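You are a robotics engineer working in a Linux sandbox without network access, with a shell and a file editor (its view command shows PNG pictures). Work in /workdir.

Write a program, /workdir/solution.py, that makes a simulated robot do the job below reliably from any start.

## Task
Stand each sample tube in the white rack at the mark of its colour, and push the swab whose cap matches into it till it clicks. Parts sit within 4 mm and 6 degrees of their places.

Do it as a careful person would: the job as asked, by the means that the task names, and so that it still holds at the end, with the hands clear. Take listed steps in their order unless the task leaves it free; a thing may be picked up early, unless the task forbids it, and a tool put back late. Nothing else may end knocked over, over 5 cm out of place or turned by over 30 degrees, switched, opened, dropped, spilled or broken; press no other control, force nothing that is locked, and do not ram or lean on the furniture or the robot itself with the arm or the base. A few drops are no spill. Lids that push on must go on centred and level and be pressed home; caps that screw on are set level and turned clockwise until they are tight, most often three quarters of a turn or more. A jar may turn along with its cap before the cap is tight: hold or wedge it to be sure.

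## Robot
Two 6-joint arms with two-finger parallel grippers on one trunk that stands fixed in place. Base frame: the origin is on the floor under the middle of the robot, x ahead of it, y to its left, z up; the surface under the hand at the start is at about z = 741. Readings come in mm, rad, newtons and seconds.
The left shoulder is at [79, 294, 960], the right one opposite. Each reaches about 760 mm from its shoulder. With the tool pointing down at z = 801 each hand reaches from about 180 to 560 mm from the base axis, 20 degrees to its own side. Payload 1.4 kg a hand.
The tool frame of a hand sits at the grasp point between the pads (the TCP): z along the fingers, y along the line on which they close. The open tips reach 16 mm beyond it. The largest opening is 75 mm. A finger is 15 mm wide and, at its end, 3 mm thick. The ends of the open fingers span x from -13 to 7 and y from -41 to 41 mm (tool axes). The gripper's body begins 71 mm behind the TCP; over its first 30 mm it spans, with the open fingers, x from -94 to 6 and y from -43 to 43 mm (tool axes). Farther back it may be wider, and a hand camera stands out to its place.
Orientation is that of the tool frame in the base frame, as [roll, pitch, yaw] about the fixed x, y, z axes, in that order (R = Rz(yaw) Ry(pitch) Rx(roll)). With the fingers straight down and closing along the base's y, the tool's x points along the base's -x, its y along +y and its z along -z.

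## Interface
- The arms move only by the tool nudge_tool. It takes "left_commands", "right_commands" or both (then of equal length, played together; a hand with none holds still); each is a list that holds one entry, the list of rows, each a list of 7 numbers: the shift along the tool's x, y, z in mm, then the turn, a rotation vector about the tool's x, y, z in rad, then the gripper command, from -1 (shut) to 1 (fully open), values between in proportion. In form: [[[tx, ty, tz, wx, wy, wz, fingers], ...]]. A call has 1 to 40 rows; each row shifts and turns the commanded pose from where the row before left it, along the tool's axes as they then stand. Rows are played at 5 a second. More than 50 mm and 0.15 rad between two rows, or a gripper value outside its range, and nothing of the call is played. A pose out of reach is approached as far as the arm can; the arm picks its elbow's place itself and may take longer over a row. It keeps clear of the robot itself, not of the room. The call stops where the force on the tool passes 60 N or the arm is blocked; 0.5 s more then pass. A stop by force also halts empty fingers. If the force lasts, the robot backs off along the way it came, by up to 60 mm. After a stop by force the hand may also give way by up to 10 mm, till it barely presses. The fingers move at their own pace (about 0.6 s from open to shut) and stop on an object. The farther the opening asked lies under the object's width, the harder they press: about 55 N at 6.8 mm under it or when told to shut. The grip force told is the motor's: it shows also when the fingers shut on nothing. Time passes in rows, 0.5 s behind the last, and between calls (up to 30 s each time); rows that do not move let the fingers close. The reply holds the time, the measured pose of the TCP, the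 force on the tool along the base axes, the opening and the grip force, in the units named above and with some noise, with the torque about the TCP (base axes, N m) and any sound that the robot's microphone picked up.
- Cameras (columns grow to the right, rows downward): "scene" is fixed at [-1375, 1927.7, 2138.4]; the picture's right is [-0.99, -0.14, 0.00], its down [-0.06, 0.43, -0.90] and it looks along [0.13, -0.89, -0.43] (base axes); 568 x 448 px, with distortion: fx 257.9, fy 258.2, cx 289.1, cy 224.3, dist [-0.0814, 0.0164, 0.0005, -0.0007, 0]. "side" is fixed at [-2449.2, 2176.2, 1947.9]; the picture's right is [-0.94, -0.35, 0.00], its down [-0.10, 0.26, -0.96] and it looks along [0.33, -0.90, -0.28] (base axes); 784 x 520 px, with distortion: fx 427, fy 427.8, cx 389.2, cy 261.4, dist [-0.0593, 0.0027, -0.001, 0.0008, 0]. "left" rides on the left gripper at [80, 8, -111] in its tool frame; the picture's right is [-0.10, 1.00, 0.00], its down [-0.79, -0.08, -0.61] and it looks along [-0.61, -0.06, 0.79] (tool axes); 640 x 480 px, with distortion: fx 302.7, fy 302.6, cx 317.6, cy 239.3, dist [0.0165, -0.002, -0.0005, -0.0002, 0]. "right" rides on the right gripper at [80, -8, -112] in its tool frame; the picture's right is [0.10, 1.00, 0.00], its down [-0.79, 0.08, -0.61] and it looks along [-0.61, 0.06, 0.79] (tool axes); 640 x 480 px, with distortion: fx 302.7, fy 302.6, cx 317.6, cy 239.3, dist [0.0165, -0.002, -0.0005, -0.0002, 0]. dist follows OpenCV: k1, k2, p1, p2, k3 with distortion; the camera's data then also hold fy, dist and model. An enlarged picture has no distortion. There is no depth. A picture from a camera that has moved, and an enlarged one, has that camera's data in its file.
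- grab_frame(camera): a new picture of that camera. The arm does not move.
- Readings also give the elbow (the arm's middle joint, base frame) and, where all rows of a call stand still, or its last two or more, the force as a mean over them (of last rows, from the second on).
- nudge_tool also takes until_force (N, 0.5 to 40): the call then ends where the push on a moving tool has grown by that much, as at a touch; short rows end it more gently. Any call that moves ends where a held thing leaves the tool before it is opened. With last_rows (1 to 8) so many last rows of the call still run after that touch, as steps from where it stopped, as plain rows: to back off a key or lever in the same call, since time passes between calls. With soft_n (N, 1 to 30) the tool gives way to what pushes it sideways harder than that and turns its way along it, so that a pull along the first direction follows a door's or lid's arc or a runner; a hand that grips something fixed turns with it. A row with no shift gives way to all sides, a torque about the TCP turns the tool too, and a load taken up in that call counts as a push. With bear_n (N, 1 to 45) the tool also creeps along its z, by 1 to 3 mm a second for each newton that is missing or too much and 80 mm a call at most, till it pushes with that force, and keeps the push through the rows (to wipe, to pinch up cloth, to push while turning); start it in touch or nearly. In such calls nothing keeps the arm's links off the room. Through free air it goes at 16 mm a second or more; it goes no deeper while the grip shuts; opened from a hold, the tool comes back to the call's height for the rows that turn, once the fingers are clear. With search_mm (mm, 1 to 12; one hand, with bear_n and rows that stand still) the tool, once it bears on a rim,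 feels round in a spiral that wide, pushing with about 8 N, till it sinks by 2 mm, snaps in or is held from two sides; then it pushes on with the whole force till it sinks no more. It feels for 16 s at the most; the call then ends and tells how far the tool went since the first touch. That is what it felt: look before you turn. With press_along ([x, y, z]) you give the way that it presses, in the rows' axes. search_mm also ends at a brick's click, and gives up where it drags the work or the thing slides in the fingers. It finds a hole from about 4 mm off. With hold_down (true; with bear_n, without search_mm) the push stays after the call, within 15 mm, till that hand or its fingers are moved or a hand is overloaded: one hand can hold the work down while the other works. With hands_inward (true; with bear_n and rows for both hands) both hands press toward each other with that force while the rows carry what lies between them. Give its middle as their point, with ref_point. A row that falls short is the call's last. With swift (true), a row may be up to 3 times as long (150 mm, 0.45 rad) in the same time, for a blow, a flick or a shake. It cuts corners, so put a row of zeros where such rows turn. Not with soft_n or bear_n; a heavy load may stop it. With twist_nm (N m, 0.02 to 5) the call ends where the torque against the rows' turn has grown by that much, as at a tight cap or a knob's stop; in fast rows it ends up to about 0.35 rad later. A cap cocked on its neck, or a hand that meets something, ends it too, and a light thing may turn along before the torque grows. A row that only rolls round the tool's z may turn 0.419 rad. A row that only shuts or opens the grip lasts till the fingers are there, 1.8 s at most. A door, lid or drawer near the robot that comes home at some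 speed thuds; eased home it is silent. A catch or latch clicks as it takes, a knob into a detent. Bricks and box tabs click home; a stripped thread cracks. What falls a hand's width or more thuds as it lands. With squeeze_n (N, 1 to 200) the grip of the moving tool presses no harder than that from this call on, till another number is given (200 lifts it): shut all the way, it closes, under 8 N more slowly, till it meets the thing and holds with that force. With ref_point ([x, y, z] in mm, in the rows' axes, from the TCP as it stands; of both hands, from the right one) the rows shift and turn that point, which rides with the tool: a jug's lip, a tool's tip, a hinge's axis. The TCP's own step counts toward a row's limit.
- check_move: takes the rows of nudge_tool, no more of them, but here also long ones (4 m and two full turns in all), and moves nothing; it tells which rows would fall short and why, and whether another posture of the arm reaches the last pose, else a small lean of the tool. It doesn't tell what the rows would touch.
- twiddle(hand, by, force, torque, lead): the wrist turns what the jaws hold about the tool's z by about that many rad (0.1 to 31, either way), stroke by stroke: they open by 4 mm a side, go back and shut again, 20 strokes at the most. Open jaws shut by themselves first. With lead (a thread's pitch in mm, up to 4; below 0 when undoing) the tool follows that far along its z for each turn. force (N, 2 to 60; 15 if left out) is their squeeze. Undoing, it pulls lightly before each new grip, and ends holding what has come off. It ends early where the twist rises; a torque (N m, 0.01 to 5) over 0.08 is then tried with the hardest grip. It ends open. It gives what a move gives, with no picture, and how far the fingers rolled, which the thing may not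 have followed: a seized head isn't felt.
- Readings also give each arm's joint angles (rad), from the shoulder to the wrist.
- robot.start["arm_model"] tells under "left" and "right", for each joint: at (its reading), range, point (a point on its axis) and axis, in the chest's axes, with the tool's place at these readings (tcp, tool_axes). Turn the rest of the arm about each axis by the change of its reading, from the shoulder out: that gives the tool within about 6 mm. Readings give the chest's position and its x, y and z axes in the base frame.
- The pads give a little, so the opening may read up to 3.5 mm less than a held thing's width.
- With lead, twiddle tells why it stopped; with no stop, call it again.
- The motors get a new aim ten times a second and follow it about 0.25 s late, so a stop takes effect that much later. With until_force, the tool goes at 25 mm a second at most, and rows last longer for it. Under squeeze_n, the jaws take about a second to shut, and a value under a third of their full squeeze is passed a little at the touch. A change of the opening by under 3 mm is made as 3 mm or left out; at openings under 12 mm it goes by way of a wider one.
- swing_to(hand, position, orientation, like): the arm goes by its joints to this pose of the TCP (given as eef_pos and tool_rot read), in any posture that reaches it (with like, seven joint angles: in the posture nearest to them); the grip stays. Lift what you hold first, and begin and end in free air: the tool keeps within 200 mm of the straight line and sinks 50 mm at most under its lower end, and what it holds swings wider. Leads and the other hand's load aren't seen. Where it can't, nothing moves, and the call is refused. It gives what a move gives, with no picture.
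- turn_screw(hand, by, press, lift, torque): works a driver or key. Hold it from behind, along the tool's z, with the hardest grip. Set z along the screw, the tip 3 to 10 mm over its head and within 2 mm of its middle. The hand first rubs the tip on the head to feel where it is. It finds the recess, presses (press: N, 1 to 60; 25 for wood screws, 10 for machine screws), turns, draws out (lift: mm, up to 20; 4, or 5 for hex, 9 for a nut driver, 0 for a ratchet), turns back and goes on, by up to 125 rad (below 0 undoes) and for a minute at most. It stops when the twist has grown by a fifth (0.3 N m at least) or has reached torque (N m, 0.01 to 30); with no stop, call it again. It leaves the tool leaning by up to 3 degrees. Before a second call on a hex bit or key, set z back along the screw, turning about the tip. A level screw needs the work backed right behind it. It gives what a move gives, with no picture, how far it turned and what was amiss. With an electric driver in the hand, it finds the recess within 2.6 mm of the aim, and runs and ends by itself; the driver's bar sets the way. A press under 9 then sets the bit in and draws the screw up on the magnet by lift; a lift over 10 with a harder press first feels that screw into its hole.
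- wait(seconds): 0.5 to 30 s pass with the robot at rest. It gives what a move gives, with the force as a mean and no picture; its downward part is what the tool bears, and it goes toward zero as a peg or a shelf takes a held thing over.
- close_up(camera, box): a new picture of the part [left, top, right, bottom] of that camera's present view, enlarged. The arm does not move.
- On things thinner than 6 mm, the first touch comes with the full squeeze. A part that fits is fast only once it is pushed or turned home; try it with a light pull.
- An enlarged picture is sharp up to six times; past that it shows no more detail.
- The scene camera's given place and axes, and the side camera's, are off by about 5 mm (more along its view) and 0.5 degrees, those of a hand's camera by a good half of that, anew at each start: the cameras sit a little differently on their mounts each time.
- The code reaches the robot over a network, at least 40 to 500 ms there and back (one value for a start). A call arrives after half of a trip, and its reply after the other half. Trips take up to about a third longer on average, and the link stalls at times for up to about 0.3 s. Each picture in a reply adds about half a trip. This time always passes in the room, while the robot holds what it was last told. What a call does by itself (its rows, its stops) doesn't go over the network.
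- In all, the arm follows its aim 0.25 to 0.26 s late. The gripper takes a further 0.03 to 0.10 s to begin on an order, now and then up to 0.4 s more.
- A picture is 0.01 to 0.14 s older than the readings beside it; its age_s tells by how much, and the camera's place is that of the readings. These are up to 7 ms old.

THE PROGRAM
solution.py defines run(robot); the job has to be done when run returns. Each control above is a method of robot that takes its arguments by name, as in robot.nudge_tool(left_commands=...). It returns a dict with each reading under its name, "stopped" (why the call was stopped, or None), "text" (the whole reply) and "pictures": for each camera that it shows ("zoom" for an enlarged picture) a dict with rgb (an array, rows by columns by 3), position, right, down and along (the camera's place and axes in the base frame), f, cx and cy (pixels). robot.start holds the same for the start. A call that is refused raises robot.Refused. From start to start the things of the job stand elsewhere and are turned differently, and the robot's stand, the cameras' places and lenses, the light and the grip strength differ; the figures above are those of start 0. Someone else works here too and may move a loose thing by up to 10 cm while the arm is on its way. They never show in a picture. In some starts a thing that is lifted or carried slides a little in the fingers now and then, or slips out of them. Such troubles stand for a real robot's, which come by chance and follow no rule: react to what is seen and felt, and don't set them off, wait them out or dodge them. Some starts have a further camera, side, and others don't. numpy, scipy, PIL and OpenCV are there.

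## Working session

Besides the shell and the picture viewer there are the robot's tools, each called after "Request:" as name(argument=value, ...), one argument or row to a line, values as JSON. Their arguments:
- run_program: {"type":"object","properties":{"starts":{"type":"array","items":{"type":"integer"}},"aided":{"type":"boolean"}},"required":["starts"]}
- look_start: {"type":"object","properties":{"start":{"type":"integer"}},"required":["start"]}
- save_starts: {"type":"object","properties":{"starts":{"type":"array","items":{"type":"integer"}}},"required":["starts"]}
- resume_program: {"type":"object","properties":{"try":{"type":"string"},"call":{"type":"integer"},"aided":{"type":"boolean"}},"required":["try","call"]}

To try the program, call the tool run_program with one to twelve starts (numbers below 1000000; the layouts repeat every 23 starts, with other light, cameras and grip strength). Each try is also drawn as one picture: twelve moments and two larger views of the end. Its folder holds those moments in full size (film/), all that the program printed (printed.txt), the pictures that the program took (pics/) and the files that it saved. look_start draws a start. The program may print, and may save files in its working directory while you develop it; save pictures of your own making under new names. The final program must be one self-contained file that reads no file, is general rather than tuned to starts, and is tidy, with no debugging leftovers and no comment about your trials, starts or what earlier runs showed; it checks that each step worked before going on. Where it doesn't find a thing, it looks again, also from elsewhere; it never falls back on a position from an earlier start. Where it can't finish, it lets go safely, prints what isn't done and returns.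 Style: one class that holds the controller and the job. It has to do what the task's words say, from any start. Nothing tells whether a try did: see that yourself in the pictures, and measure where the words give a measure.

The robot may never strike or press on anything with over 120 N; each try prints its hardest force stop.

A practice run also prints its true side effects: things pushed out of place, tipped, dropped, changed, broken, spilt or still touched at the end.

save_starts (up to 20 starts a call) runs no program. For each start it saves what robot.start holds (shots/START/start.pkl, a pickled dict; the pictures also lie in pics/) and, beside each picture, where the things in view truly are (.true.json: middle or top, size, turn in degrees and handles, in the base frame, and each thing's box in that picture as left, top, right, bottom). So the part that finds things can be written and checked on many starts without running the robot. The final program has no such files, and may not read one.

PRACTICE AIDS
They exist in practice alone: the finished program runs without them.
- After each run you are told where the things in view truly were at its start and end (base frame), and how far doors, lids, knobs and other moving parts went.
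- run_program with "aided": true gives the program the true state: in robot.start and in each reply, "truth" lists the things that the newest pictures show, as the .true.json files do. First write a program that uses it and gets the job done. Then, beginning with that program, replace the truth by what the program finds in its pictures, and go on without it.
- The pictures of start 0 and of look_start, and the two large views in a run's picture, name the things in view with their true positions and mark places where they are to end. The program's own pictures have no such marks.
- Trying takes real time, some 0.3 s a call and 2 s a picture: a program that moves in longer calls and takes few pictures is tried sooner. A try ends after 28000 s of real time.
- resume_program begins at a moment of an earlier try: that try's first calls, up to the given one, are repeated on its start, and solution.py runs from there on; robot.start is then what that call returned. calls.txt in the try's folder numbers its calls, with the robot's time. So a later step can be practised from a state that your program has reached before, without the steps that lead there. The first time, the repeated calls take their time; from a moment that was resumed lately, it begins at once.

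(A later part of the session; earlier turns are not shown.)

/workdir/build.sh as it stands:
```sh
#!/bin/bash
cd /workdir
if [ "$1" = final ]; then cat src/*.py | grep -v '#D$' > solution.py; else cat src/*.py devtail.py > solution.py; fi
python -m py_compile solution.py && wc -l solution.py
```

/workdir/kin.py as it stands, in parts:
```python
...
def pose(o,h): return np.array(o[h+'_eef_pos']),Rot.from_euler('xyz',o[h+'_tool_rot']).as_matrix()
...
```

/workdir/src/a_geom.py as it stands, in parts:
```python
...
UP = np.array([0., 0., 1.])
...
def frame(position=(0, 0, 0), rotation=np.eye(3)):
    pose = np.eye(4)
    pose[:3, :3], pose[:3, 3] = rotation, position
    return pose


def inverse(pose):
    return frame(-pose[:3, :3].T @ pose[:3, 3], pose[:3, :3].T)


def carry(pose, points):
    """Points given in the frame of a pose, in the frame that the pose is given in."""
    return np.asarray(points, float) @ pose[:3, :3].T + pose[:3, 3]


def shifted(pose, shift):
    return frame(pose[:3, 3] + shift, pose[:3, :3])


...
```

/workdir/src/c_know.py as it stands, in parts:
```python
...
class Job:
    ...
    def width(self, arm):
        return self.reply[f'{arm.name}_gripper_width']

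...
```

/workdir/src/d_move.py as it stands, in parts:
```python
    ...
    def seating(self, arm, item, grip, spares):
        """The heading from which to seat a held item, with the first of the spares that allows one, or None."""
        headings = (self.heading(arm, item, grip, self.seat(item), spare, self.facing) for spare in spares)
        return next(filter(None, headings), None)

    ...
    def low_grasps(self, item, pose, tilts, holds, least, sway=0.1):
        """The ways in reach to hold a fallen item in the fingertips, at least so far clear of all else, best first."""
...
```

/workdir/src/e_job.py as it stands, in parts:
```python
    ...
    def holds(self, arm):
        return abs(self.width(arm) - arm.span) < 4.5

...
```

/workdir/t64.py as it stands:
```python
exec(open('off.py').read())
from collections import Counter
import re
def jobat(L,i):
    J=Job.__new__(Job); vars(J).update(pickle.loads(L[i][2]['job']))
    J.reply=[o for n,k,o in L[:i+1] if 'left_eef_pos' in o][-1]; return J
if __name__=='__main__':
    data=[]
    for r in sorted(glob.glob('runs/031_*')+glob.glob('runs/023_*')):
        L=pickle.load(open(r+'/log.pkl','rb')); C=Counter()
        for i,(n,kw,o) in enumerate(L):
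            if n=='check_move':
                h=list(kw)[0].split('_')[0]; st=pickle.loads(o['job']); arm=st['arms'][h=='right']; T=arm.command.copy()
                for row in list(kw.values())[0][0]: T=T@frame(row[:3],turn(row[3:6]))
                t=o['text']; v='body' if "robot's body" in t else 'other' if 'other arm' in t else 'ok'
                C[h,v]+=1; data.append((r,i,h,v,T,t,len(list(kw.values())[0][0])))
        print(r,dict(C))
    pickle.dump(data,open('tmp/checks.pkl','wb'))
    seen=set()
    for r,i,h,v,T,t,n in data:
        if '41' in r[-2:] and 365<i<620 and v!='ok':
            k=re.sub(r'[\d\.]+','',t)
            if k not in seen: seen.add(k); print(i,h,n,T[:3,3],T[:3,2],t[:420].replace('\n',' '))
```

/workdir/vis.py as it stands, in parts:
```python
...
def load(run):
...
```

```bash
cd /workdir && cat seg.sh; ./seg.sh 033_start45 99 113 reply 200 | head -40; ./seg.sh 033_start45 472 486 reply 200 | head -30; cat show.py | head -50
```

```text
#!/bin/bash
awk -v a=$2 -v b=$3 '{n=substr($1,2)+0} n>=a && n<=b' /workdir/runs/$1/notes.txt | grep -v -E "${4:-NOTHING}" | cut -c1-${5:-170}
[100 166s] PICK blue tube left 63 False 0 (63, 13, 45, 13, np.float64(12.6))
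[104 177s] sight blue tube 59 0.95 [ 3.44 -0.85 -4.94] [386.17  85.71 743.47] [ -4.36 -57.13]
[104 177s] settle 0 [ 12.09   4.81 -11.85] [ 0.52 -1.59 -0.01]
[105 179s] settle 1 [-0.06 -0.38  0.59] [-0.18 -0.38  0.17]
[106 179s] sight blue tube 59 0.95 [-0.05  0.17 -0.24] [386.12  85.88 743.22] [ -4.26 -57.13]
[106 179s] settle 0 [ 7.31  4.12 -5.8 ] [-0.18 -0.57  0.3 ]
[107 181s] settle 1 [-0.2   1.81 -1.25] [-0.1  -0.47  0.31]
[108 183s] settle 2 [-0.7  -0.2   0.39] [ 0.03 -0.49  0.29]
[109 184s] feel False 17.56342307265507 [-0.1, -3.1, 3.9]
[110 186s] feel False 17.139149040512127 [-1.9, 0.3, 4.7]
[111 187s] feel False 17.64825248348961 [-1.5, 4.4, 3.9]
[112 190s] TROUBLE no hold blue tube 0.0
[473 718s] PICK blue swab right 58 False 0 (58, 8, 330, 7, np.float64(58.9))
[477 729s] sight blue swab 42 0.95 [ 8.49 -9.34 -6.3 ] [323.04  -3.42 738.04] [-8.03 56.61]
[477 729s] settle 0 [ 11.96 -16.01 -18.79] [-0.33 -1.73  1.75]
[478 732s] settle 1 [-0.6  -0.66  0.48] [-0.06 -0.2   0.06]
[479 732s] sight blue swab 38 0.81 [-1.52  1.03  2.51] [321.52  -2.39 740.54] [-7.53 56.63]
[479 732s] settle 0 [ 3.37 -4.   -4.42] [-0.08 -0.29 -0.11]
[480 734s] settle 1 [-0.08 -0.07  0.63] [-0.1  -0.32 -0.  ]
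[481 736s] feel False 17.3167169093288 [-0.9, -5.9, 2.7]
[482 737s] feel False 17.23728014782384 [-1.8, -5.4, 1.7]
[483 738s] feel False 16.825660204610752 [-2.0, -4.9, 2.2]
[484 740s] TROUBLE no hold blue swab 0.0
import sys
exec(open('off.py').read())
def getview(L,call):
    n,kw,o=L[call]
    c,pic=list(o['pictures'].items())[0]
    h=kw.get('camera',c)
    f0=L[0][2]['pictures'][h]['f'] if h in L[0][2]['pictures'] else 303
    return SimpleNamespace(image=np.float32(decode(pic)),focal=np.array([pic['f'],pic.get('fy',pic['f'])]),centre=np.array([pic['cx'],pic['cy']]),dist=np.array(pic.get('dist',np.zeros(5)),float),zoom=pic['f']/f0,masked=True,hand=h,camera=campose(pic))
def show(run,calls,crop=None,k=1,cols=3,out='tmp/s.png',plain=False,gain=1):
    L=pickle.load(open(f'runs/{run}/log.pkl','rb')); N=pickle.load(open(f'runs/{run}/notes.pkl','rb'))
    ims=[]
    for call in calls:
        v=getview(L,call); im=cv2.resize(np.uint8(np.clip(v.image[:,:,::-1]*gain,0,255)),None,fx=k,fy=k,interpolation=cv2.INTER_CUBIC if k>=1 else cv2.INTER_AREA)
        for n in N:
            if n['call']==call and not plain:
                v.camera,v.tool,v.opening=n['camera'],n['tool'],n['opening']
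                ol=partial(tube_outline if n['kind']=='tube' else swab_outline,colour=n['colour'],free=n['free'])
                im=draw(v,ol,n['scale'],n['pose'],im,k=k,col=(255,255,0) if n['tag']=='grip' else (0,255,255))
        if crop: im=im[int(crop[1]*k):int(crop[3]*k),int(crop[0]*k):int(crop[2]*k)].copy()
        cv2.putText(im,str(call),(4,16),0,.55,(255,255,255),2); ims.append(im)
    while len(ims)%cols: ims.append(0*ims[0])
    h=max(i.shape[0] for i in ims); w=max(i.shape[1] for i in ims)
    ims=[cv2.copyMakeBorder(i,0,h-i.shape[0],0,w-i.shape[1],0) for i in ims]
    cv2.imwrite(out,np.vstack([np.hstack(ims[i:i+cols]) for i in range(0,len(ims),cols)]))
if __name__=='__main__':
    kw=eval('dict(%s)'%(sys.argv[3] if len(sys.argv)>3 else ''))
    show(sys.argv[1],eval(sys.argv[2]),**kw)
```

```bash
cd /workdir && ./seg.sh 033_start60 76 125 settle 260 | head -60
```

```text
[78 108s] PICK green tube right 90 (array([398.41, -69.25, 739.4 ]), array([ 0.24, -0.97,  0.  ])) 0 (90, 13, 0, 13, np.float64(11.1))
[82 132s] sight green tube 54 0.98 [ 1.73 -4.09 -3.96] [427.07 -25.15 740.82] [56.52 -9.31]
[84 135s] sight green tube 49 0.89 [-0.32 -0.2  -0.21] [426.75 -25.35 740.6 ] [56.53 -9.29]
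[86 140s] feel True -4.582417171014285 [-3.1, -2.8, 8.1]
[87 143s] draw [ 0. -0.  0.]
[92 161s] feel True -2.8786513778084024 [-1.5, -1.6, 5.4]
[120 173s] PICK green tube right 90 (array([398.2 , -69.59, 739.17]), array([ 0.24, -0.97,  0.  ])) 0 (-90, 13, 180, 13, np.float64(14.0))
[124 197s] sight green tube 49 0.94 [-1.21 -1.27  3.01] [394.41 -68.36 739.34] [ 13.14 -55.77]
```

```bash
cd /workdir && ./seg.sh 033_start60 93 119 settle 330 | head -30; python show.py 033_start45 "[104,106,477,479,453,455]" "cols=3,k=0.8"; sed -n 108,114p runs/033_start45/calls.txt | cut -c1-250; ./seg.sh 033_start45 109 111 settle 500
```

```text
108 182.6 s nudge_tool
109 184.1 s nudge_tool
110 185.6 s nudge_tool
111 186.9 s nudge_tool
112 189.9 s nudge_tool
113 191.6 s nudge_tool
114 194.2 s nudge_tool
[109 183s] reply ["stopped in row 5 (left hand): the force on the tool changed by as much as was asked; the commanded pose now lies on the row's line, as far along as the tool got"] None
[109 184s] feel False 17.56342307265507 [-0.1, -3.1, 3.9]
[110 184s] reply ["stopped in row 4 (left hand): the force on the tool changed by as much as was asked; the commanded pose now lies on the row's line, as far along as the tool got"] None
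[110 186s] feel False 17.139149040512127 [-1.9, 0.3, 4.7]
[111 186s] reply ["stopped in row 4 (left hand): the force on the tool changed by as much as was asked; the commanded pose now lies on the row's line, as far along as the tool got"] None
[111 187s] feel False 17.64825248348961 [-1.5, 4.4, 3.9]
```

View /workdir/tmp/s.png

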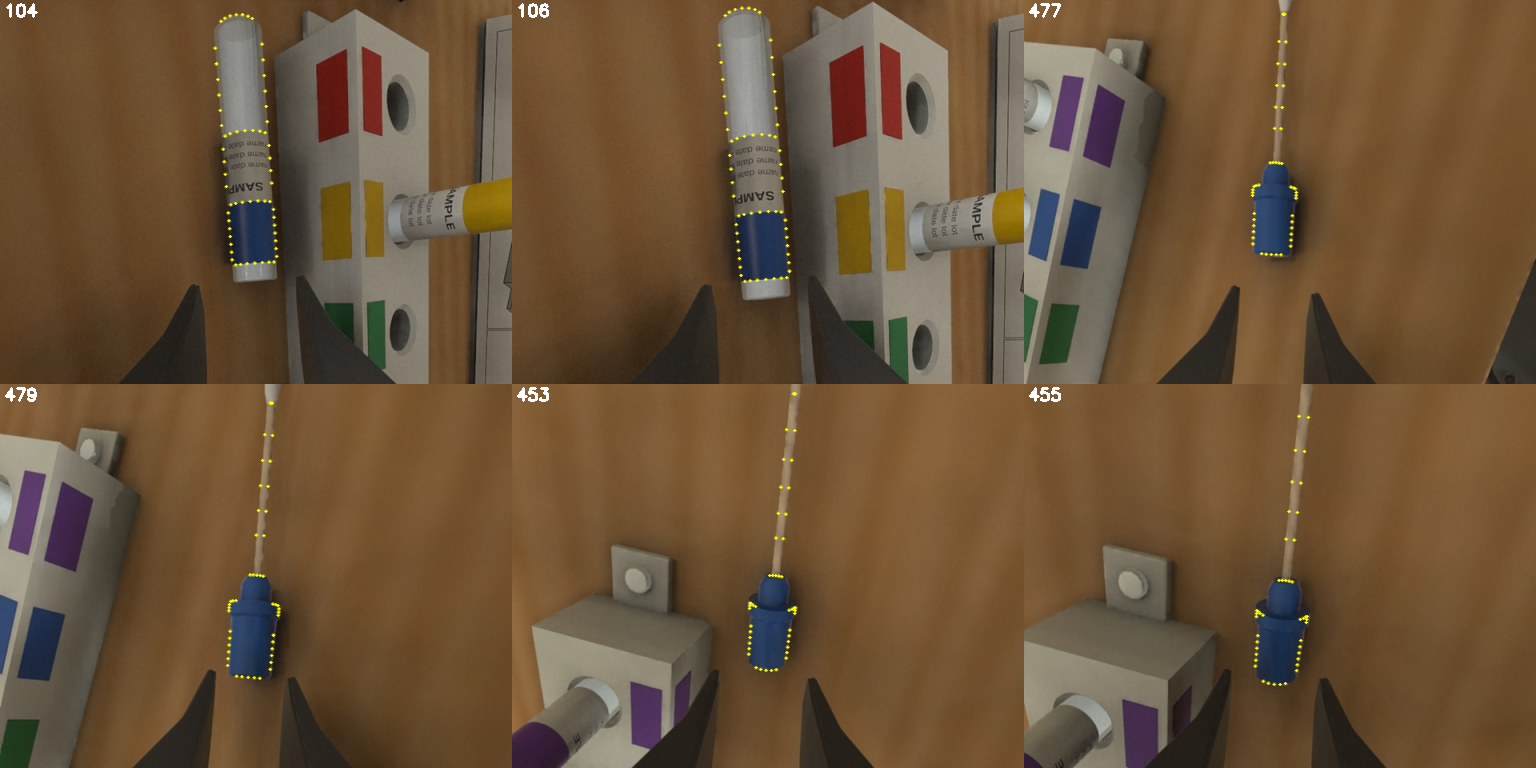

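```bash
cd /workdir && cat > solution.py <<'EOF'
import numpy as np
def run(robot):
    r=robot.start; h='right'
    g=r[h+'_gripper_width']/37.5-1
    p0=np.array(r[h+'_eef_pos'])
    print(p0, r[h+'_ft_force'], r[h+'_joint angles'], r[h+'_elbow'])
    for i in range(7):
        r=robot.nudge_tool(right_commands=[[[0,0,3,0,0,0,g]]+[[0,0,0,0,0,0,g]]*2])
        print(i,np.round(np.array(r[h+'_eef_pos'])-p0,1), r[h+'_ft_force'], r[h+'_torque'], r['stopped'])
    robot.grab_frame(camera='right'); robot.grab_frame(camera='left'); robot.close_up(camera='right',box=[144,0,496,264])
EOF
```

```text
(no output)
```

Request:
resume_program(
  try="033_start45",
  call=480,
)

```text
start 45: the program ran to its end; ended at 743 s after 10 calls; force stops 0; side effects: none; picture: runs/034_start45/film.png
truly, at the start (base frame, mm): red banded tube middle [475.0, 265.0, 787.0], turned -102.0 degrees; yellow banded tube middle [344.0, 293.0, 787.0], turned -102.0 degrees; green banded tube middle [519.0, 256.0, 787.0], turned -102.0 degrees; blue banded tube middle [388.0, 284.0, 787.0], turned -102.0 degrees; purple banded tube middle [431.0, 275.0, 787.0], turned -102.0 degrees; red capped swab middle [400.0, -195.0, 796.0], turned -88.0 degrees; yellow capped swab middle [533.0, -190.0, 796.0], turned -88.0 degrees; green capped swab middle [444.0, -193.0, 796.0], turned -88.0 degrees; blue capped swab middle [355.0, -197.0, 796.0], turned -88.0 degrees; purple capped swab middle [489.0, -192.0, 796.0], turned -88.0 degrees; grey tube block middle [431.0, 275.0, 750.0], turned -102.0 degrees; teal swab middle [514.0, 450.0, 749.0], turned -5.0 degrees; swab stand middle [444.0, -193.0, 779.0], turned -88.0 degrees; teal swab middle [516.0, 475.0, 749.0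], turned -5.0 degrees; label card middle [381.0, 553.0, 764.0], turned -95.0 degrees; label block middle [395.0, 551.0, 749.0], turned -95.0 degrees
truly, at the end (base frame, mm): red banded tube middle [457.0, 149.0, 788.0], turned -104.0 degrees; yellow banded tube middle [453.0, 103.0, 788.0], turned -112.0 degrees; green banded tube middle [449.0, 55.0, 788.0], turned -93.0 degrees; blue banded tube middle [445.0, 7.0, 788.0], turned 27.0 degrees; purple banded tube middle [441.0, -41.0, 788.0], turned -140.0 degrees; red capped swab middle [400.0, -195.0, 796.0], turned -88.0 degrees; yellow capped swab middle [533.0, -190.0, 796.0], turned -88.0 degrees; green capped swab middle [444.0, -193.0, 796.0], turned -88.0 degrees; blue capped swab middle [335.0, -53.0, 745.0], turned 27.0 degrees; purple capped swab middle [489.0, -192.0, 796.0], turned -88.0 degrees; swab stand middle [444.0, -193.0, 779.0], turned -88.0 degrees; grey tube block middle [433.0, 274.0, 750.0], turned -102.0 degrees; label card middle [381.0, 553.0, 764.0], turned -95.0 degrees; label block middle [395.0, 551.0, 749.0], turned -95.0 degrees; teal swab middle [514.0, 450.0, 749.0], turned -5.0 degrees; teal swab middle [516.0, 475.0, 749.0], turned -5.0 degrees
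[301.8  15.7 761.9] [-0.6, -1.7, 0.9] [1.21, 1.152, 0.0, 1.204, 1.072, 2.274, -0.211] [152.1, -55.9, 1067.0]
0 [ 0.3 -1.5 -1.6] [-1.0, -2.3, 1.7] [0.16, 0.14, -0.03] None
1 [ 1.3 -1.6 -2. ] [-2.4, 1.9, 7.3] [0.91, 0.52, 0.16] None
2 [ 2.1 -2.  -2.7] [-3.9, 5.0, 9.7] [1.15, 0.66, 0.28] None
3 [ 2.6 -2.2 -3.2] [-6.3, 5.2, 13.1] [1.39, 0.76, 0.4] None
4 [ 4.  -2.4 -4.2] [-7.9, 5.3, 15.4] [1.67, 0.94, 0.58] None
5 [ 4.4 -2.4 -5. ] [-9.3, 4.3, 18.6] [1.88, 1.04, 0.64] None
6 [ 4.8 -2.9 -6.2] [-10.6, 4.2, 21.5] [2.17, 1.19, 0.7] None
```

```bash
cd /workdir && ./build.sh >/dev/null; cat t72.py; cat devtail.py | head -60
```

```text
exec(open('t64.py').read().split("if __name__")[0])
F=[]
for r in sorted(glob.glob('runs/032_*')+glob.glob('runs/031_start3[567]')+glob.glob('runs/031_start40')):
    L=pickle.load(open(r+'/log.pkl','rb')); T=open(r+'/notes.txt').read().split('\n')
    for k,l in enumerate(T):
        w=l.split()
        if len(w)>3 and w[2]=='settle' and not (r.endswith('45') and int(w[0][1:])>820):
            c=int(w[0][1:]); n,kw,o=L[c]
            if n=='nudge_tool': h=[x for x in kw if 'commands' in x][0].split('_')[0]; F.append((np.linalg.norm(o[h+'_ft_force']),r[5:],c))
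        if len(w)>3 and w[2]=='PICK' and l.endswith('))') and 'array' not in l:
            c=int(w[0][1:]); h=w[5]
            for i in range(c+1,min(c+25,len(L))):
                if L[i][0] in('grab_frame',): i=None; break
                if 'squeeze_n' in L[i][1]: break
            else: continue
            if i is None: continue
            J=jobat(L,i-1); arm=J.arms[h=='right']; it=J.items[w[4],w[3]]
            if it.pose is None: continue
            g=(inverse(J.tool(arm))@it.pose)[:3,3]; t=np.radians(int(w[6])); want=np.array([-1-it.holds[0][0]*J.scale*np.sin(t),0,10-it.holds[0][0]*J.scale*np.cos(t)])
            prev=[o for n,kk,o in L[:i-1] if 'left_eef_pos' in o][-1]
            got=[x for x in T[k:k+30] if ' grip ' in x and int(x.split()[0][1:])<=i+3]
            m=np.array(re.findall(r'\[([-\d\. ]+)\]',got[0])[0].split(),float)-want if got else None
            print(r[5:],i,w[4],h[0],l[l.rindex(' ('):].split(', np')[0],(L[i-1][2]['stopped'] or 'ran')[11:17],'by readings',(g-want).round(0),'seen',m if m is None else m.round(0),prev[h+'_ft_force'],L[i-1][2][h+'_ft_force'])
F.sort(); print(len(F),np.percentile([f[0] for f in F],[50,99,99.9]),[(round(f[0]),*f[1:]) for f in F[-6:]])

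# ---- development wrapper
import pickle as _pickle, traceback as _traceback
np.set_printoptions(precision=2, suppress=True, linewidth=200)
_LOG, _NOTES, _OUT, _JOB = [], [], [], []
def note(*words, quiet=False, view=None, item=None, pose=None, free=None):
    if words[0] == 'reply':
        if not words[1] and not words[2]: return
    t = _JOB[0].reply['time_s'] if _JOB else 0
    line = f'[{len(_LOG) - 1} {t:.0f}s] ' + ' '.join(str(w) for w in words)
    _OUT.append(line)
    if view is not None: _NOTES.append(dict(call=len(_LOG) - 1, tag=words[0], kind=item.kind, colour=item.colour, pose=pose, free=free, camera=view.camera, tool=view.tool, scale=_JOB[0].scale, rack=_JOB[0].rack, order=_JOB[0].order, opening=view.opening))
class _Proxy:
    def __init__(s, robot): s.r = robot; s.start = robot.start; s.Refused = robot.Refused; s.rec('start', {}, robot.start)
    def rec(s, name, kw, o):
        d = {k: v for k, v in o.items() if k != 'pictures'}
        d['pictures'] = {c: {a: (cv2.imencode('.jpg', b[:, :, ::-1], [cv2.IMWRITE_JPEG_QUALITY, 98, cv2.IMWRITE_JPEG_SAMPLING_FACTOR, cv2.IMWRITE_JPEG_SAMPLING_FACTOR_444])[1] if a == 'rgb' else b) for a, b in p.items()} for c, p in (o.get('pictures') or {}).items() if c not in ('scene', 'side')}
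        if _JOB: d['job'] = _pickle.dumps({k: v for k, v in vars(_JOB[0]).items() if k not in ('robot', 'reply')})
        _LOG.append((name, kw, d))
    def __getattr__(s, name):
        def call(**kw):
            o = getattr(s.r, name)(**kw); s.rec(name, kw, o); return o
        return call
def run(robot):
    try:
        _JOB.append(Job(_Proxy(robot))); _JOB[0].run()
    except Exception:
        _OUT.append(_traceback.format_exc()); print(_traceback.format_exc()[-400:])
    finally:
        _pickle.dump(_LOG, open('log.pkl', 'wb')); _pickle.dump(_NOTES, open('notes.pkl', 'wb')); open('notes.txt', 'w').write('\n'.join(_OUT) + '\n')
        print('done:', sum(i.seated and (i.kind == 'tube' or i.clicked) for i in _JOB[0].items.values()), 'troubles', sum('TROUBLE' in l for l in _OUT), 'lost', sum('LOST' in l for l in _OUT))
```

```bash
cd /workdir && cat > t73.py <<'EOF'
exec(open('t64.py').read().split("if __name__")[0])
R=[]
for r in sorted(glob.glob('runs/03[23]_*')):
    L=pickle.load(open(r+'/log.pkl','rb')); T=open(r+'/notes.txt').read().split('\n')
    for k,l in enumerate(T):
        w=l.split()
        if len(w)>3 and w[2]=='PICK' and l.endswith('))'):
            c=int(w[0][1:]); h=w[5]
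            if r.endswith('032_start45') and c>700 or r.endswith('033_start60') and 130<c<500: continue
            for i in range(c+1,min(c+25,len(L))):
                if L[i][0] in('grab_frame',): i=None; break
                if 'squeeze_n' in L[i][1]: break
            else: continue
            if i is None: continue
            J=jobat(L,i-1); arm=J.arms[h=='right']; it=J.items[w[4],w[3]]
            if it.pose is None or abs(it.pose[2,2])>0.15: continue
            tool=J.tool(arm); op=J.width(arm)
            short=(inverse(tool)@it.pose@frame(-UP*float(l[l.rindex(' ('):].split(',')[1])*J.scale))[2,3]-10
            tip=carry(tool,[[0,s*(op/2+3),16] for s in(1,-1)])[:,2].min()-J.table
            cor=carry(tool,[[-94,s*(op/2+28),-62] for s in(1,-1)])[:,2].min()-J.table
            R.append((cor,tip,short,r[5:],i,w[4],h[0],l[l.rindex(' ('):].split(', np')[0],(np.array(L[i-1][2][h+'_torque'])@tool[:3,:3]).round(1),round(it.pose[2,3]-J.table,1)))
for x in sorted(R,key=lambda x:x[0]-x[1]): print('corner %3.0f tip %3.0f short %3.0f'%x[:3],*x[3:])
EOF
python t73.py
```

```text
corner   9 tip  13 short  20 032_start43 743 swab r  (58, 8, 345, 13 [-0.1 -0.2 -0. ] 5.3
corner   9 tip  13 short  17 032_start43 809 swab r  (53, 8, 345, 13 [-0.  -0.1 -0. ] 8.6
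corner   5 tip   7 short  20 033_start45 112 tube l  (63, 13, 45, 13 [ 0.1 -0.1 -0. ] 10.9
corner   9 tip  11 short  16 032_start38 604 swab r  (53, 8, 345, 7 [-0.1 -0.2  0.1] 4.8
corner  11 tip  12 short  11 032_start45 707 swab r  (53, 8, 0, 13 [-0. -0. -0.] 8.0
corner   8 tip  10 short  20 032_start39 531 swab l  (53, 8, 15, 13 [ 0.1 -0.1  0. ] 2.5
corner   9 tip  10 short  15 032_start43 722 swab r  (53, 8, 345, 7 [ 0.1 -0.   0. ] 5.6
corner   9 tip  10 short  18 033_start62 514 swab l  (53, 8, 15, 13 [ 0.  -0.1 -0. ] 4.2
corner   8 tip   9 short  12 032_start42 725 swab l  (53, 8, 15, 13 [ 0.1 -0.3 -0. ] 8.6
corner   9 tip  10 short  12 032_start38 751 swab r  (53, 8, 345, 13 [-0.  -0.1 -0. ] 9.6
corner   9 tip   9 short   9 032_start39 304 tube l  (53, 13, 15, 13 [ 0.  -0.1  0. ] 11.3
corner   7 tip   7 short   8 032_start43 147 tube r  (53, 13, 345, 13 [-0.  -0.1  0. ] 10.0
corner   8 tip   7 short   2 032_start42 317 tube l  (53, 13, 15, 13 [ 0.2 -0.6 -0.1] 14.5
corner   8 tip   7 short   7 033_start62 155 tube l  (53, 13, 15, 13 [ 0.  -0.1  0. ] 11.2
corner  11 tip  10 short  20 033_start45 484 swab r  (58, 8, 330, 7 [ 0.  -0.1  0. ] 7.7
corner   9 tip   7 short  14 033_start58 626 swab l  (53, 8, 15, 13 [-0.  -0.1  0. ] 4.4
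corner  11 tip   9 short   9 032_start41 437 tube l  (53, 13, 15, 13 [ 0. -0. -0.] 11.5
corner  11 tip   8 short  17 033_start62 541 swab l  (58, 8, 15, 7 [-0. -0.  0.] 1.6
corner  13 tip   9 short   1 033_start45 249 tube l  (53, 13, 0, 13 [ 0. -0. -0.] 13.0
corner  14 tip  10 short   1 032_start45 231 tube l  (53, 13, 0, 13 [ 0. -0.  0.] 13.2
corner  12 tip   8 short   8 032_start38 492 swab l  (53, 8, 0, 13 [-0. -0. -0.] 4.8
corner  12 tip   7 short   2 032_start38 292 tube l  (53, 13, 0, 13 [ 0.  -0.  -0.1] 10.4
corner  14 tip   9 short   1 033_start60 3441 swab l  (53, 8, 0, 13 [-0.1 -0.  -0. ] 11.3
corner  14 tip   9 short   8 033_start59 602 swab l  (53, 8, 0, 13 [ 0. -0. -0.] 5.1
corner  14 tip   8 short   2 033_start61 286 tube l  (53, 13, 0, 13 [-0. -0. -0.] 11.4
corner  12 tip   6 short   0 032_start45 347 tube l  (53, 13, 0, 13 [-0.1  0.   0. ] 10.7
corner  16 tip  11 short   1 033_start61 154 tube l  (53, 13, 0, 13 [-0. -0.  0.] 14.2
corner  13 tip   7 short   4 032_start45 507 swab l  (53, 8, 0, 13 [-0. -0.  0.] 8.1
corner  19 tip  13 short   0 033_start58 481 tube r  (53, 13, 0, 13 [0. 0. 0.] 16.4
corner  13 tip   7 short   5 033_start61 513 swab l  (53, 8, 0, 13 [0. 0. 0.] 6.6
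corner  15 tip   8 short   2 032_start38 190 tube l  (53, 13, 0, 13 [-0.1 -0.   0. ] 10.6
corner  16 tip   8 short   8 032_start43 304 tube r  (58, 13, 345, 13 [ 0. -0.  0.] 10.5
corner  16 tip   7 short   7 032_start45 630 swab l  (53, 8, 0, 13 [ 0.   0.  -0.1] 5.3
corner  15 tip   6 short   7 032_start43 570 swab l  (63, 8, 0, 13 [-0.1 -0.1  0. ] 4.2
corner  18 tip   8 short  15 032_start41 810 swab r  (58, 8, 345, 13 [-0. -0.  0.] 5.3
corner  17 tip   7 short   5 033_start58 910 tube r  (58, 13, 345, 7 [ 0. -0. -0.] 11.1
corner  19 tip   9 short   4 033_start62 711 swab l  (53, 8, 0, 13 [-0.1 -0.   0. ] 9.8
corner  16 tip   5 short   1 032_start38 65 tube l  (53, 13, 0, 13 [-0.1 -0.1  0. ] 9.0
corner  22 tip   8 short   9 032_start43 830 swab r  (58, 8, 0, 13 [ 0. -0.  0.] 3.7
corner  22 tip   8 short   9 033_start45 509 swab r  (63, 8, 345, 13 [ 0. -0.  0.] 9.1
corner  20 tip   6 short   9 032_start39 552 swab l  (63, 8, 15, 7 [ 0.1 -0.1  0. ] 7.7
corner  24 tip   8 short  10 032_start41 1005 swab l  (58, 8, 0, 13 [ 0. -0. -0.] 5.1
corner  23 tip   6 short   7 032_start42 537 swab r  (63, 8, 345, 13 [-0.  0. -0.] 7.2
corner  25 tip   5 short   5 033_start60 3358 tube r  (63, 13, 15, 13 [0. 0. 0.] 9.9
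corner  31 tip   6 short  -0 032_start42 118 tube l  (63, 13, 0, 13 [ 0.2 -0.1 -0. ] 11.4
corner  32 tip   7 short   2 032_start42 746 swab l  (63, 8, 0, 13 [ 0.1 -0.1 -0. ] 7.9
corner  58 tip   6 short   4 032_start43 126 tube r  (-90, 13, 150, 7 [ 0.1 -0.  -0. ] 14.6
corner  57 tip   5 short   3 032_start38 731 swab l  (-105, 8, 180, 13 [-0.1 -0.   0. ] 7.7
corner  65 tip   2 short  12 032_start38 583 swab r  (90, 8, 345, 13 [-0.1 -0.1  0. ] -0.6
corner  67 tip   3 short   6 032_start39 284 tube l  (90, 13, 330, 7 [-0.1 -0.   0. ] 10.0
corner  66 tip   2 short  13 033_start45 460 swab r  (90, 8, 345, 13 [-0.2 -0.   0. ] -0.4
corner  68 tip   2 short   6 032_start42 515 swab r  (90, 8, 345, 13 [-0.2 -0.1 -0. ] 6.5
corner  69 tip   3 short   3 033_start45 163 tube l  (-90, 13, 195, 7 [-0.2 -0.2  0. ] 9.7
corner  73 tip   2 short   4 033_start45 225 tube l  (90, 30, 15, 13 [-0.  0. -0.] 9.5
corner  73 tip   2 short   2 032_start43 790 swab r  (90, 8, 0, 13 [-0.1 -0.   0. ] 6.1
corner  80 tip   7 short  10 032_start43 284 tube r  (105, 77, 30, 7 [ 0.1 -0.  -0. ] 10.2
corner  79 tip   5 short  -5 033_start62 132 tube l  (-90, 13, 180, 13 [-0.1 -0.  -0. ] 17.0
corner  76 tip   1 short   0 032_start43 700 swab r  (-90, 62, 180, 13 [ 0.1 -0.  -0. ] 3.0
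corner  76 tip   2 short  -1 032_start42 95 tube l  (90, 13, 0, 13 [-0.1 -0.1  0. ] 8.5
corner  75 tip   0 short  -5 033_start60 87 tube r  (90, 13, 0, 13 [ 0.1 -0.1 -0. ] 10.5
corner  78 tip   2 short  -4 033_start61 133 tube l  (-90, 13, 180, 13 [ 0.1 -0.1 -0. ] 13.5
corner  79 tip   3 short   2 032_start38 169 tube l  (-90, 13, 180, 13 [ 0.1 -0.  -0. ] 7.3
corner  79 tip   3 short  -1 032_start41 415 tube r  (-90, 45, 180, 13 [0. 0. 0.] 10.0
corner  78 tip   1 short   8 032_start38 472 swab l  (90, 8, 0, 13 [ 0.1 -0.1  0. ] -1.3
corner  81 tip   3 short  -1 033_start61 265 tube l  (90, 13, 0, 13 [-0.1  0.   0. ] 9.5
corner  80 tip   1 short  -2 033_start60 129 tube r  (-90, 13, 180, 13 [ 0.  0. -0.] 9.6
corner  84 tip   3 short  -0 033_start62 673 swab l  (-90, 8, 180, 13 [0.1 0.  0. ] 9.0
corner  84 tip   3 short   1 033_start62 491 swab l  (-90, 8, 180, 13 [ 0.1 -0.  -0. ] 8.2
corner  83 tip   2 short   1 033_start61 491 swab l  (-90, 8, 180, 13 [ 0.1  0.  -0. ] 7.4
corner  86 tip   5 short  -1 033_start60 3420 swab l  (-90, 8, 180, 13 [ 0.1 -0.  -0. ] 12.2
corner  84 tip   3 short   1 033_start59 577 swab l  (-90, 8, 180, 13 [ 0.2  0.1 -0. ] 7.5
corner  84 tip   2 short   0 032_start39 510 swab l  (-90, 8, 180, 13 [ 0.1  0.  -0. ] 7.8
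corner  84 tip   2 short  -1 032_start41 789 swab l  (-90, 8, 180, 13 [ 0.1  0.1 -0. ] 9.0
corner  85 tip   3 short   1 033_start58 602 swab r  (-90, 8, 180, 13 [ 0.  0. -0.] 7.7
corner  85 tip   2 short   1 032_start45 485 swab r  (-90, 8, 180, 13 [-0.1  0.1  0. ] 7.2
corner  85 tip   2 short   2 032_start43 533 swab r  (90, 8, 0, 13 [-0.  0. -0.] 5.4
corner  94 tip   3 short   4 032_start42 704 swab r  (-75, 8, 195, 13 [-0.  0.  0.] 9.6
corner  95 tip   3 short   4 032_start45 325 tube l  (105, 13, 345, 13 [-0.1  0.1  0.1] 9.6
corner 100 tip   2 short   1 032_start38 271 tube l  (105, 45, 0, 13 [-0.1  0.1  0. ] 7.3
corner 102 tip   2 short  -1 032_start45 208 tube l  (105, 30, 0, 13 [ 0. -0. -0.] 9.4
corner 102 tip   2 short  -0 032_start42 296 tube l  (-75, 13, 180, 13 [-0.1  0.   0. ] 8.7
corner 105 tip   3 short   4 032_start45 609 swab l  (-75, 8, 180, 13 [ 0.1  0.1 -0. ] 5.8
```

```bash
cd /workdir && sed -n 1,25p t64.py | cut -c1-220; cat > t74.py <<'EOF'
exec(open('t64.py').read().split("if __name__")[0])
note=lambda *a,**k:None
L=pickle.load(open('runs/033_start60/log.pkl','rb'))
for i in range(93,121):
    n,kw,o=L[i]
    if n=='check_move': print(i,list(kw)[0][:5],o['text'][:150].replace('\n','|'))
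J=jobat(L,119); it=J.items['tube','green']; print(it.pose,J.table,J.scale)
J.unhindered=lambda *a:True
for dz in (0,3):
  p=shifted(it.pose,UP*dz)
  print(dz,[(w.arm.name,w.info,bool(J.seating(w.arm,it,w.grip,[8]))) for t in (31,42,53,58,63) for w in J.low_grasps(it,p,[t],it.holds[:1],6)])
EOF
python t74.py | cut -c1-900
```

```text
exec(open('off.py').read())
from collections import Counter
import re
def jobat(L,i):
    J=Job.__new__(Job); vars(J).update(pickle.loads(L[i][2]['job']))
    J.reply=[o for n,k,o in L[:i+1] if 'left_eef_pos' in o][-1]; return J
if __name__=='__main__':
    data=[]
    for r in sorted(glob.glob('runs/031_*')+glob.glob('runs/023_*')):
        L=pickle.load(open(r+'/log.pkl','rb')); C=Counter()
        for i,(n,kw,o) in enumerate(L):
            if n=='check_move':
                h=list(kw)[0].split('_')[0]; st=pickle.loads(o['job']); arm=st['arms'][h=='right']; T=arm.command.copy()
                for row in list(kw.values())[0][0]: T=T@frame(row[:3],turn(row[3:6]))
                t=o['text']; v='body' if "robot's body" in t else 'other' if 'other arm' in t else 'ok'
                C[h,v]+=1; data.append((r,i,h,v,T,t,len(list(kw.values())[0][0])))
        print(r,dict(C))
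    pickle.dump(data,open('tmp/checks.pkl','wb'))
    seen=set()
    for r,i,h,v,T,t,n in data:
        if '41' in r[-2:] and 365<i<620 and v!='ok':
            k=re.sub(r'[\d\.]+','',t)
            if k not in seen: seen.add(k); print(i,h,n,T[:3,3],T[:3,2],t[:420].replace('\n',' '))
97 right every row is in reach
98 right every row is in reach
99 right every row is in reach
100 right every row is in reach
101 right every row is in reach
102 right every row is in reach
103 right every row is in reach
104 right every row is in reach
105 right every row is in reach
106 right every row is in reach
107 left_ every row is in reach
108 left_ every row is in reach
109 left_ every row is in reach
110 left_ every row is in reach
111 left_ every row is in reach
112 left_ every row is in reach
113 left_ every row is in reach
114 left_ every row is in reach
115 left_ every row is in reach
116 left_ every row is in reach
117 left_ every row is in reach
118 left_ every row is in reach
119 right every row is in reach
120 right every row is in reach
[[ -0.01   0.97   0.24 395.62]
 [  0.01   0.24  -0.97 -67.09]
 [ -1.    -0.01  -0.01 736.34]
 [  0.     0.     0.     1.  ]] 730.1145236863345 1.065762821838772
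0 []
3 [('right', (58, 13, 15, 13, np.float64(12.2)), True), ('right', (58, 13, 15, 7, np.float64(12.2)), True), ('right', (63, 13, 15, 13, np.float64(26.6)), True), ('right', (63, 13, 15, 7, np.float64(26.6)), True)]
```

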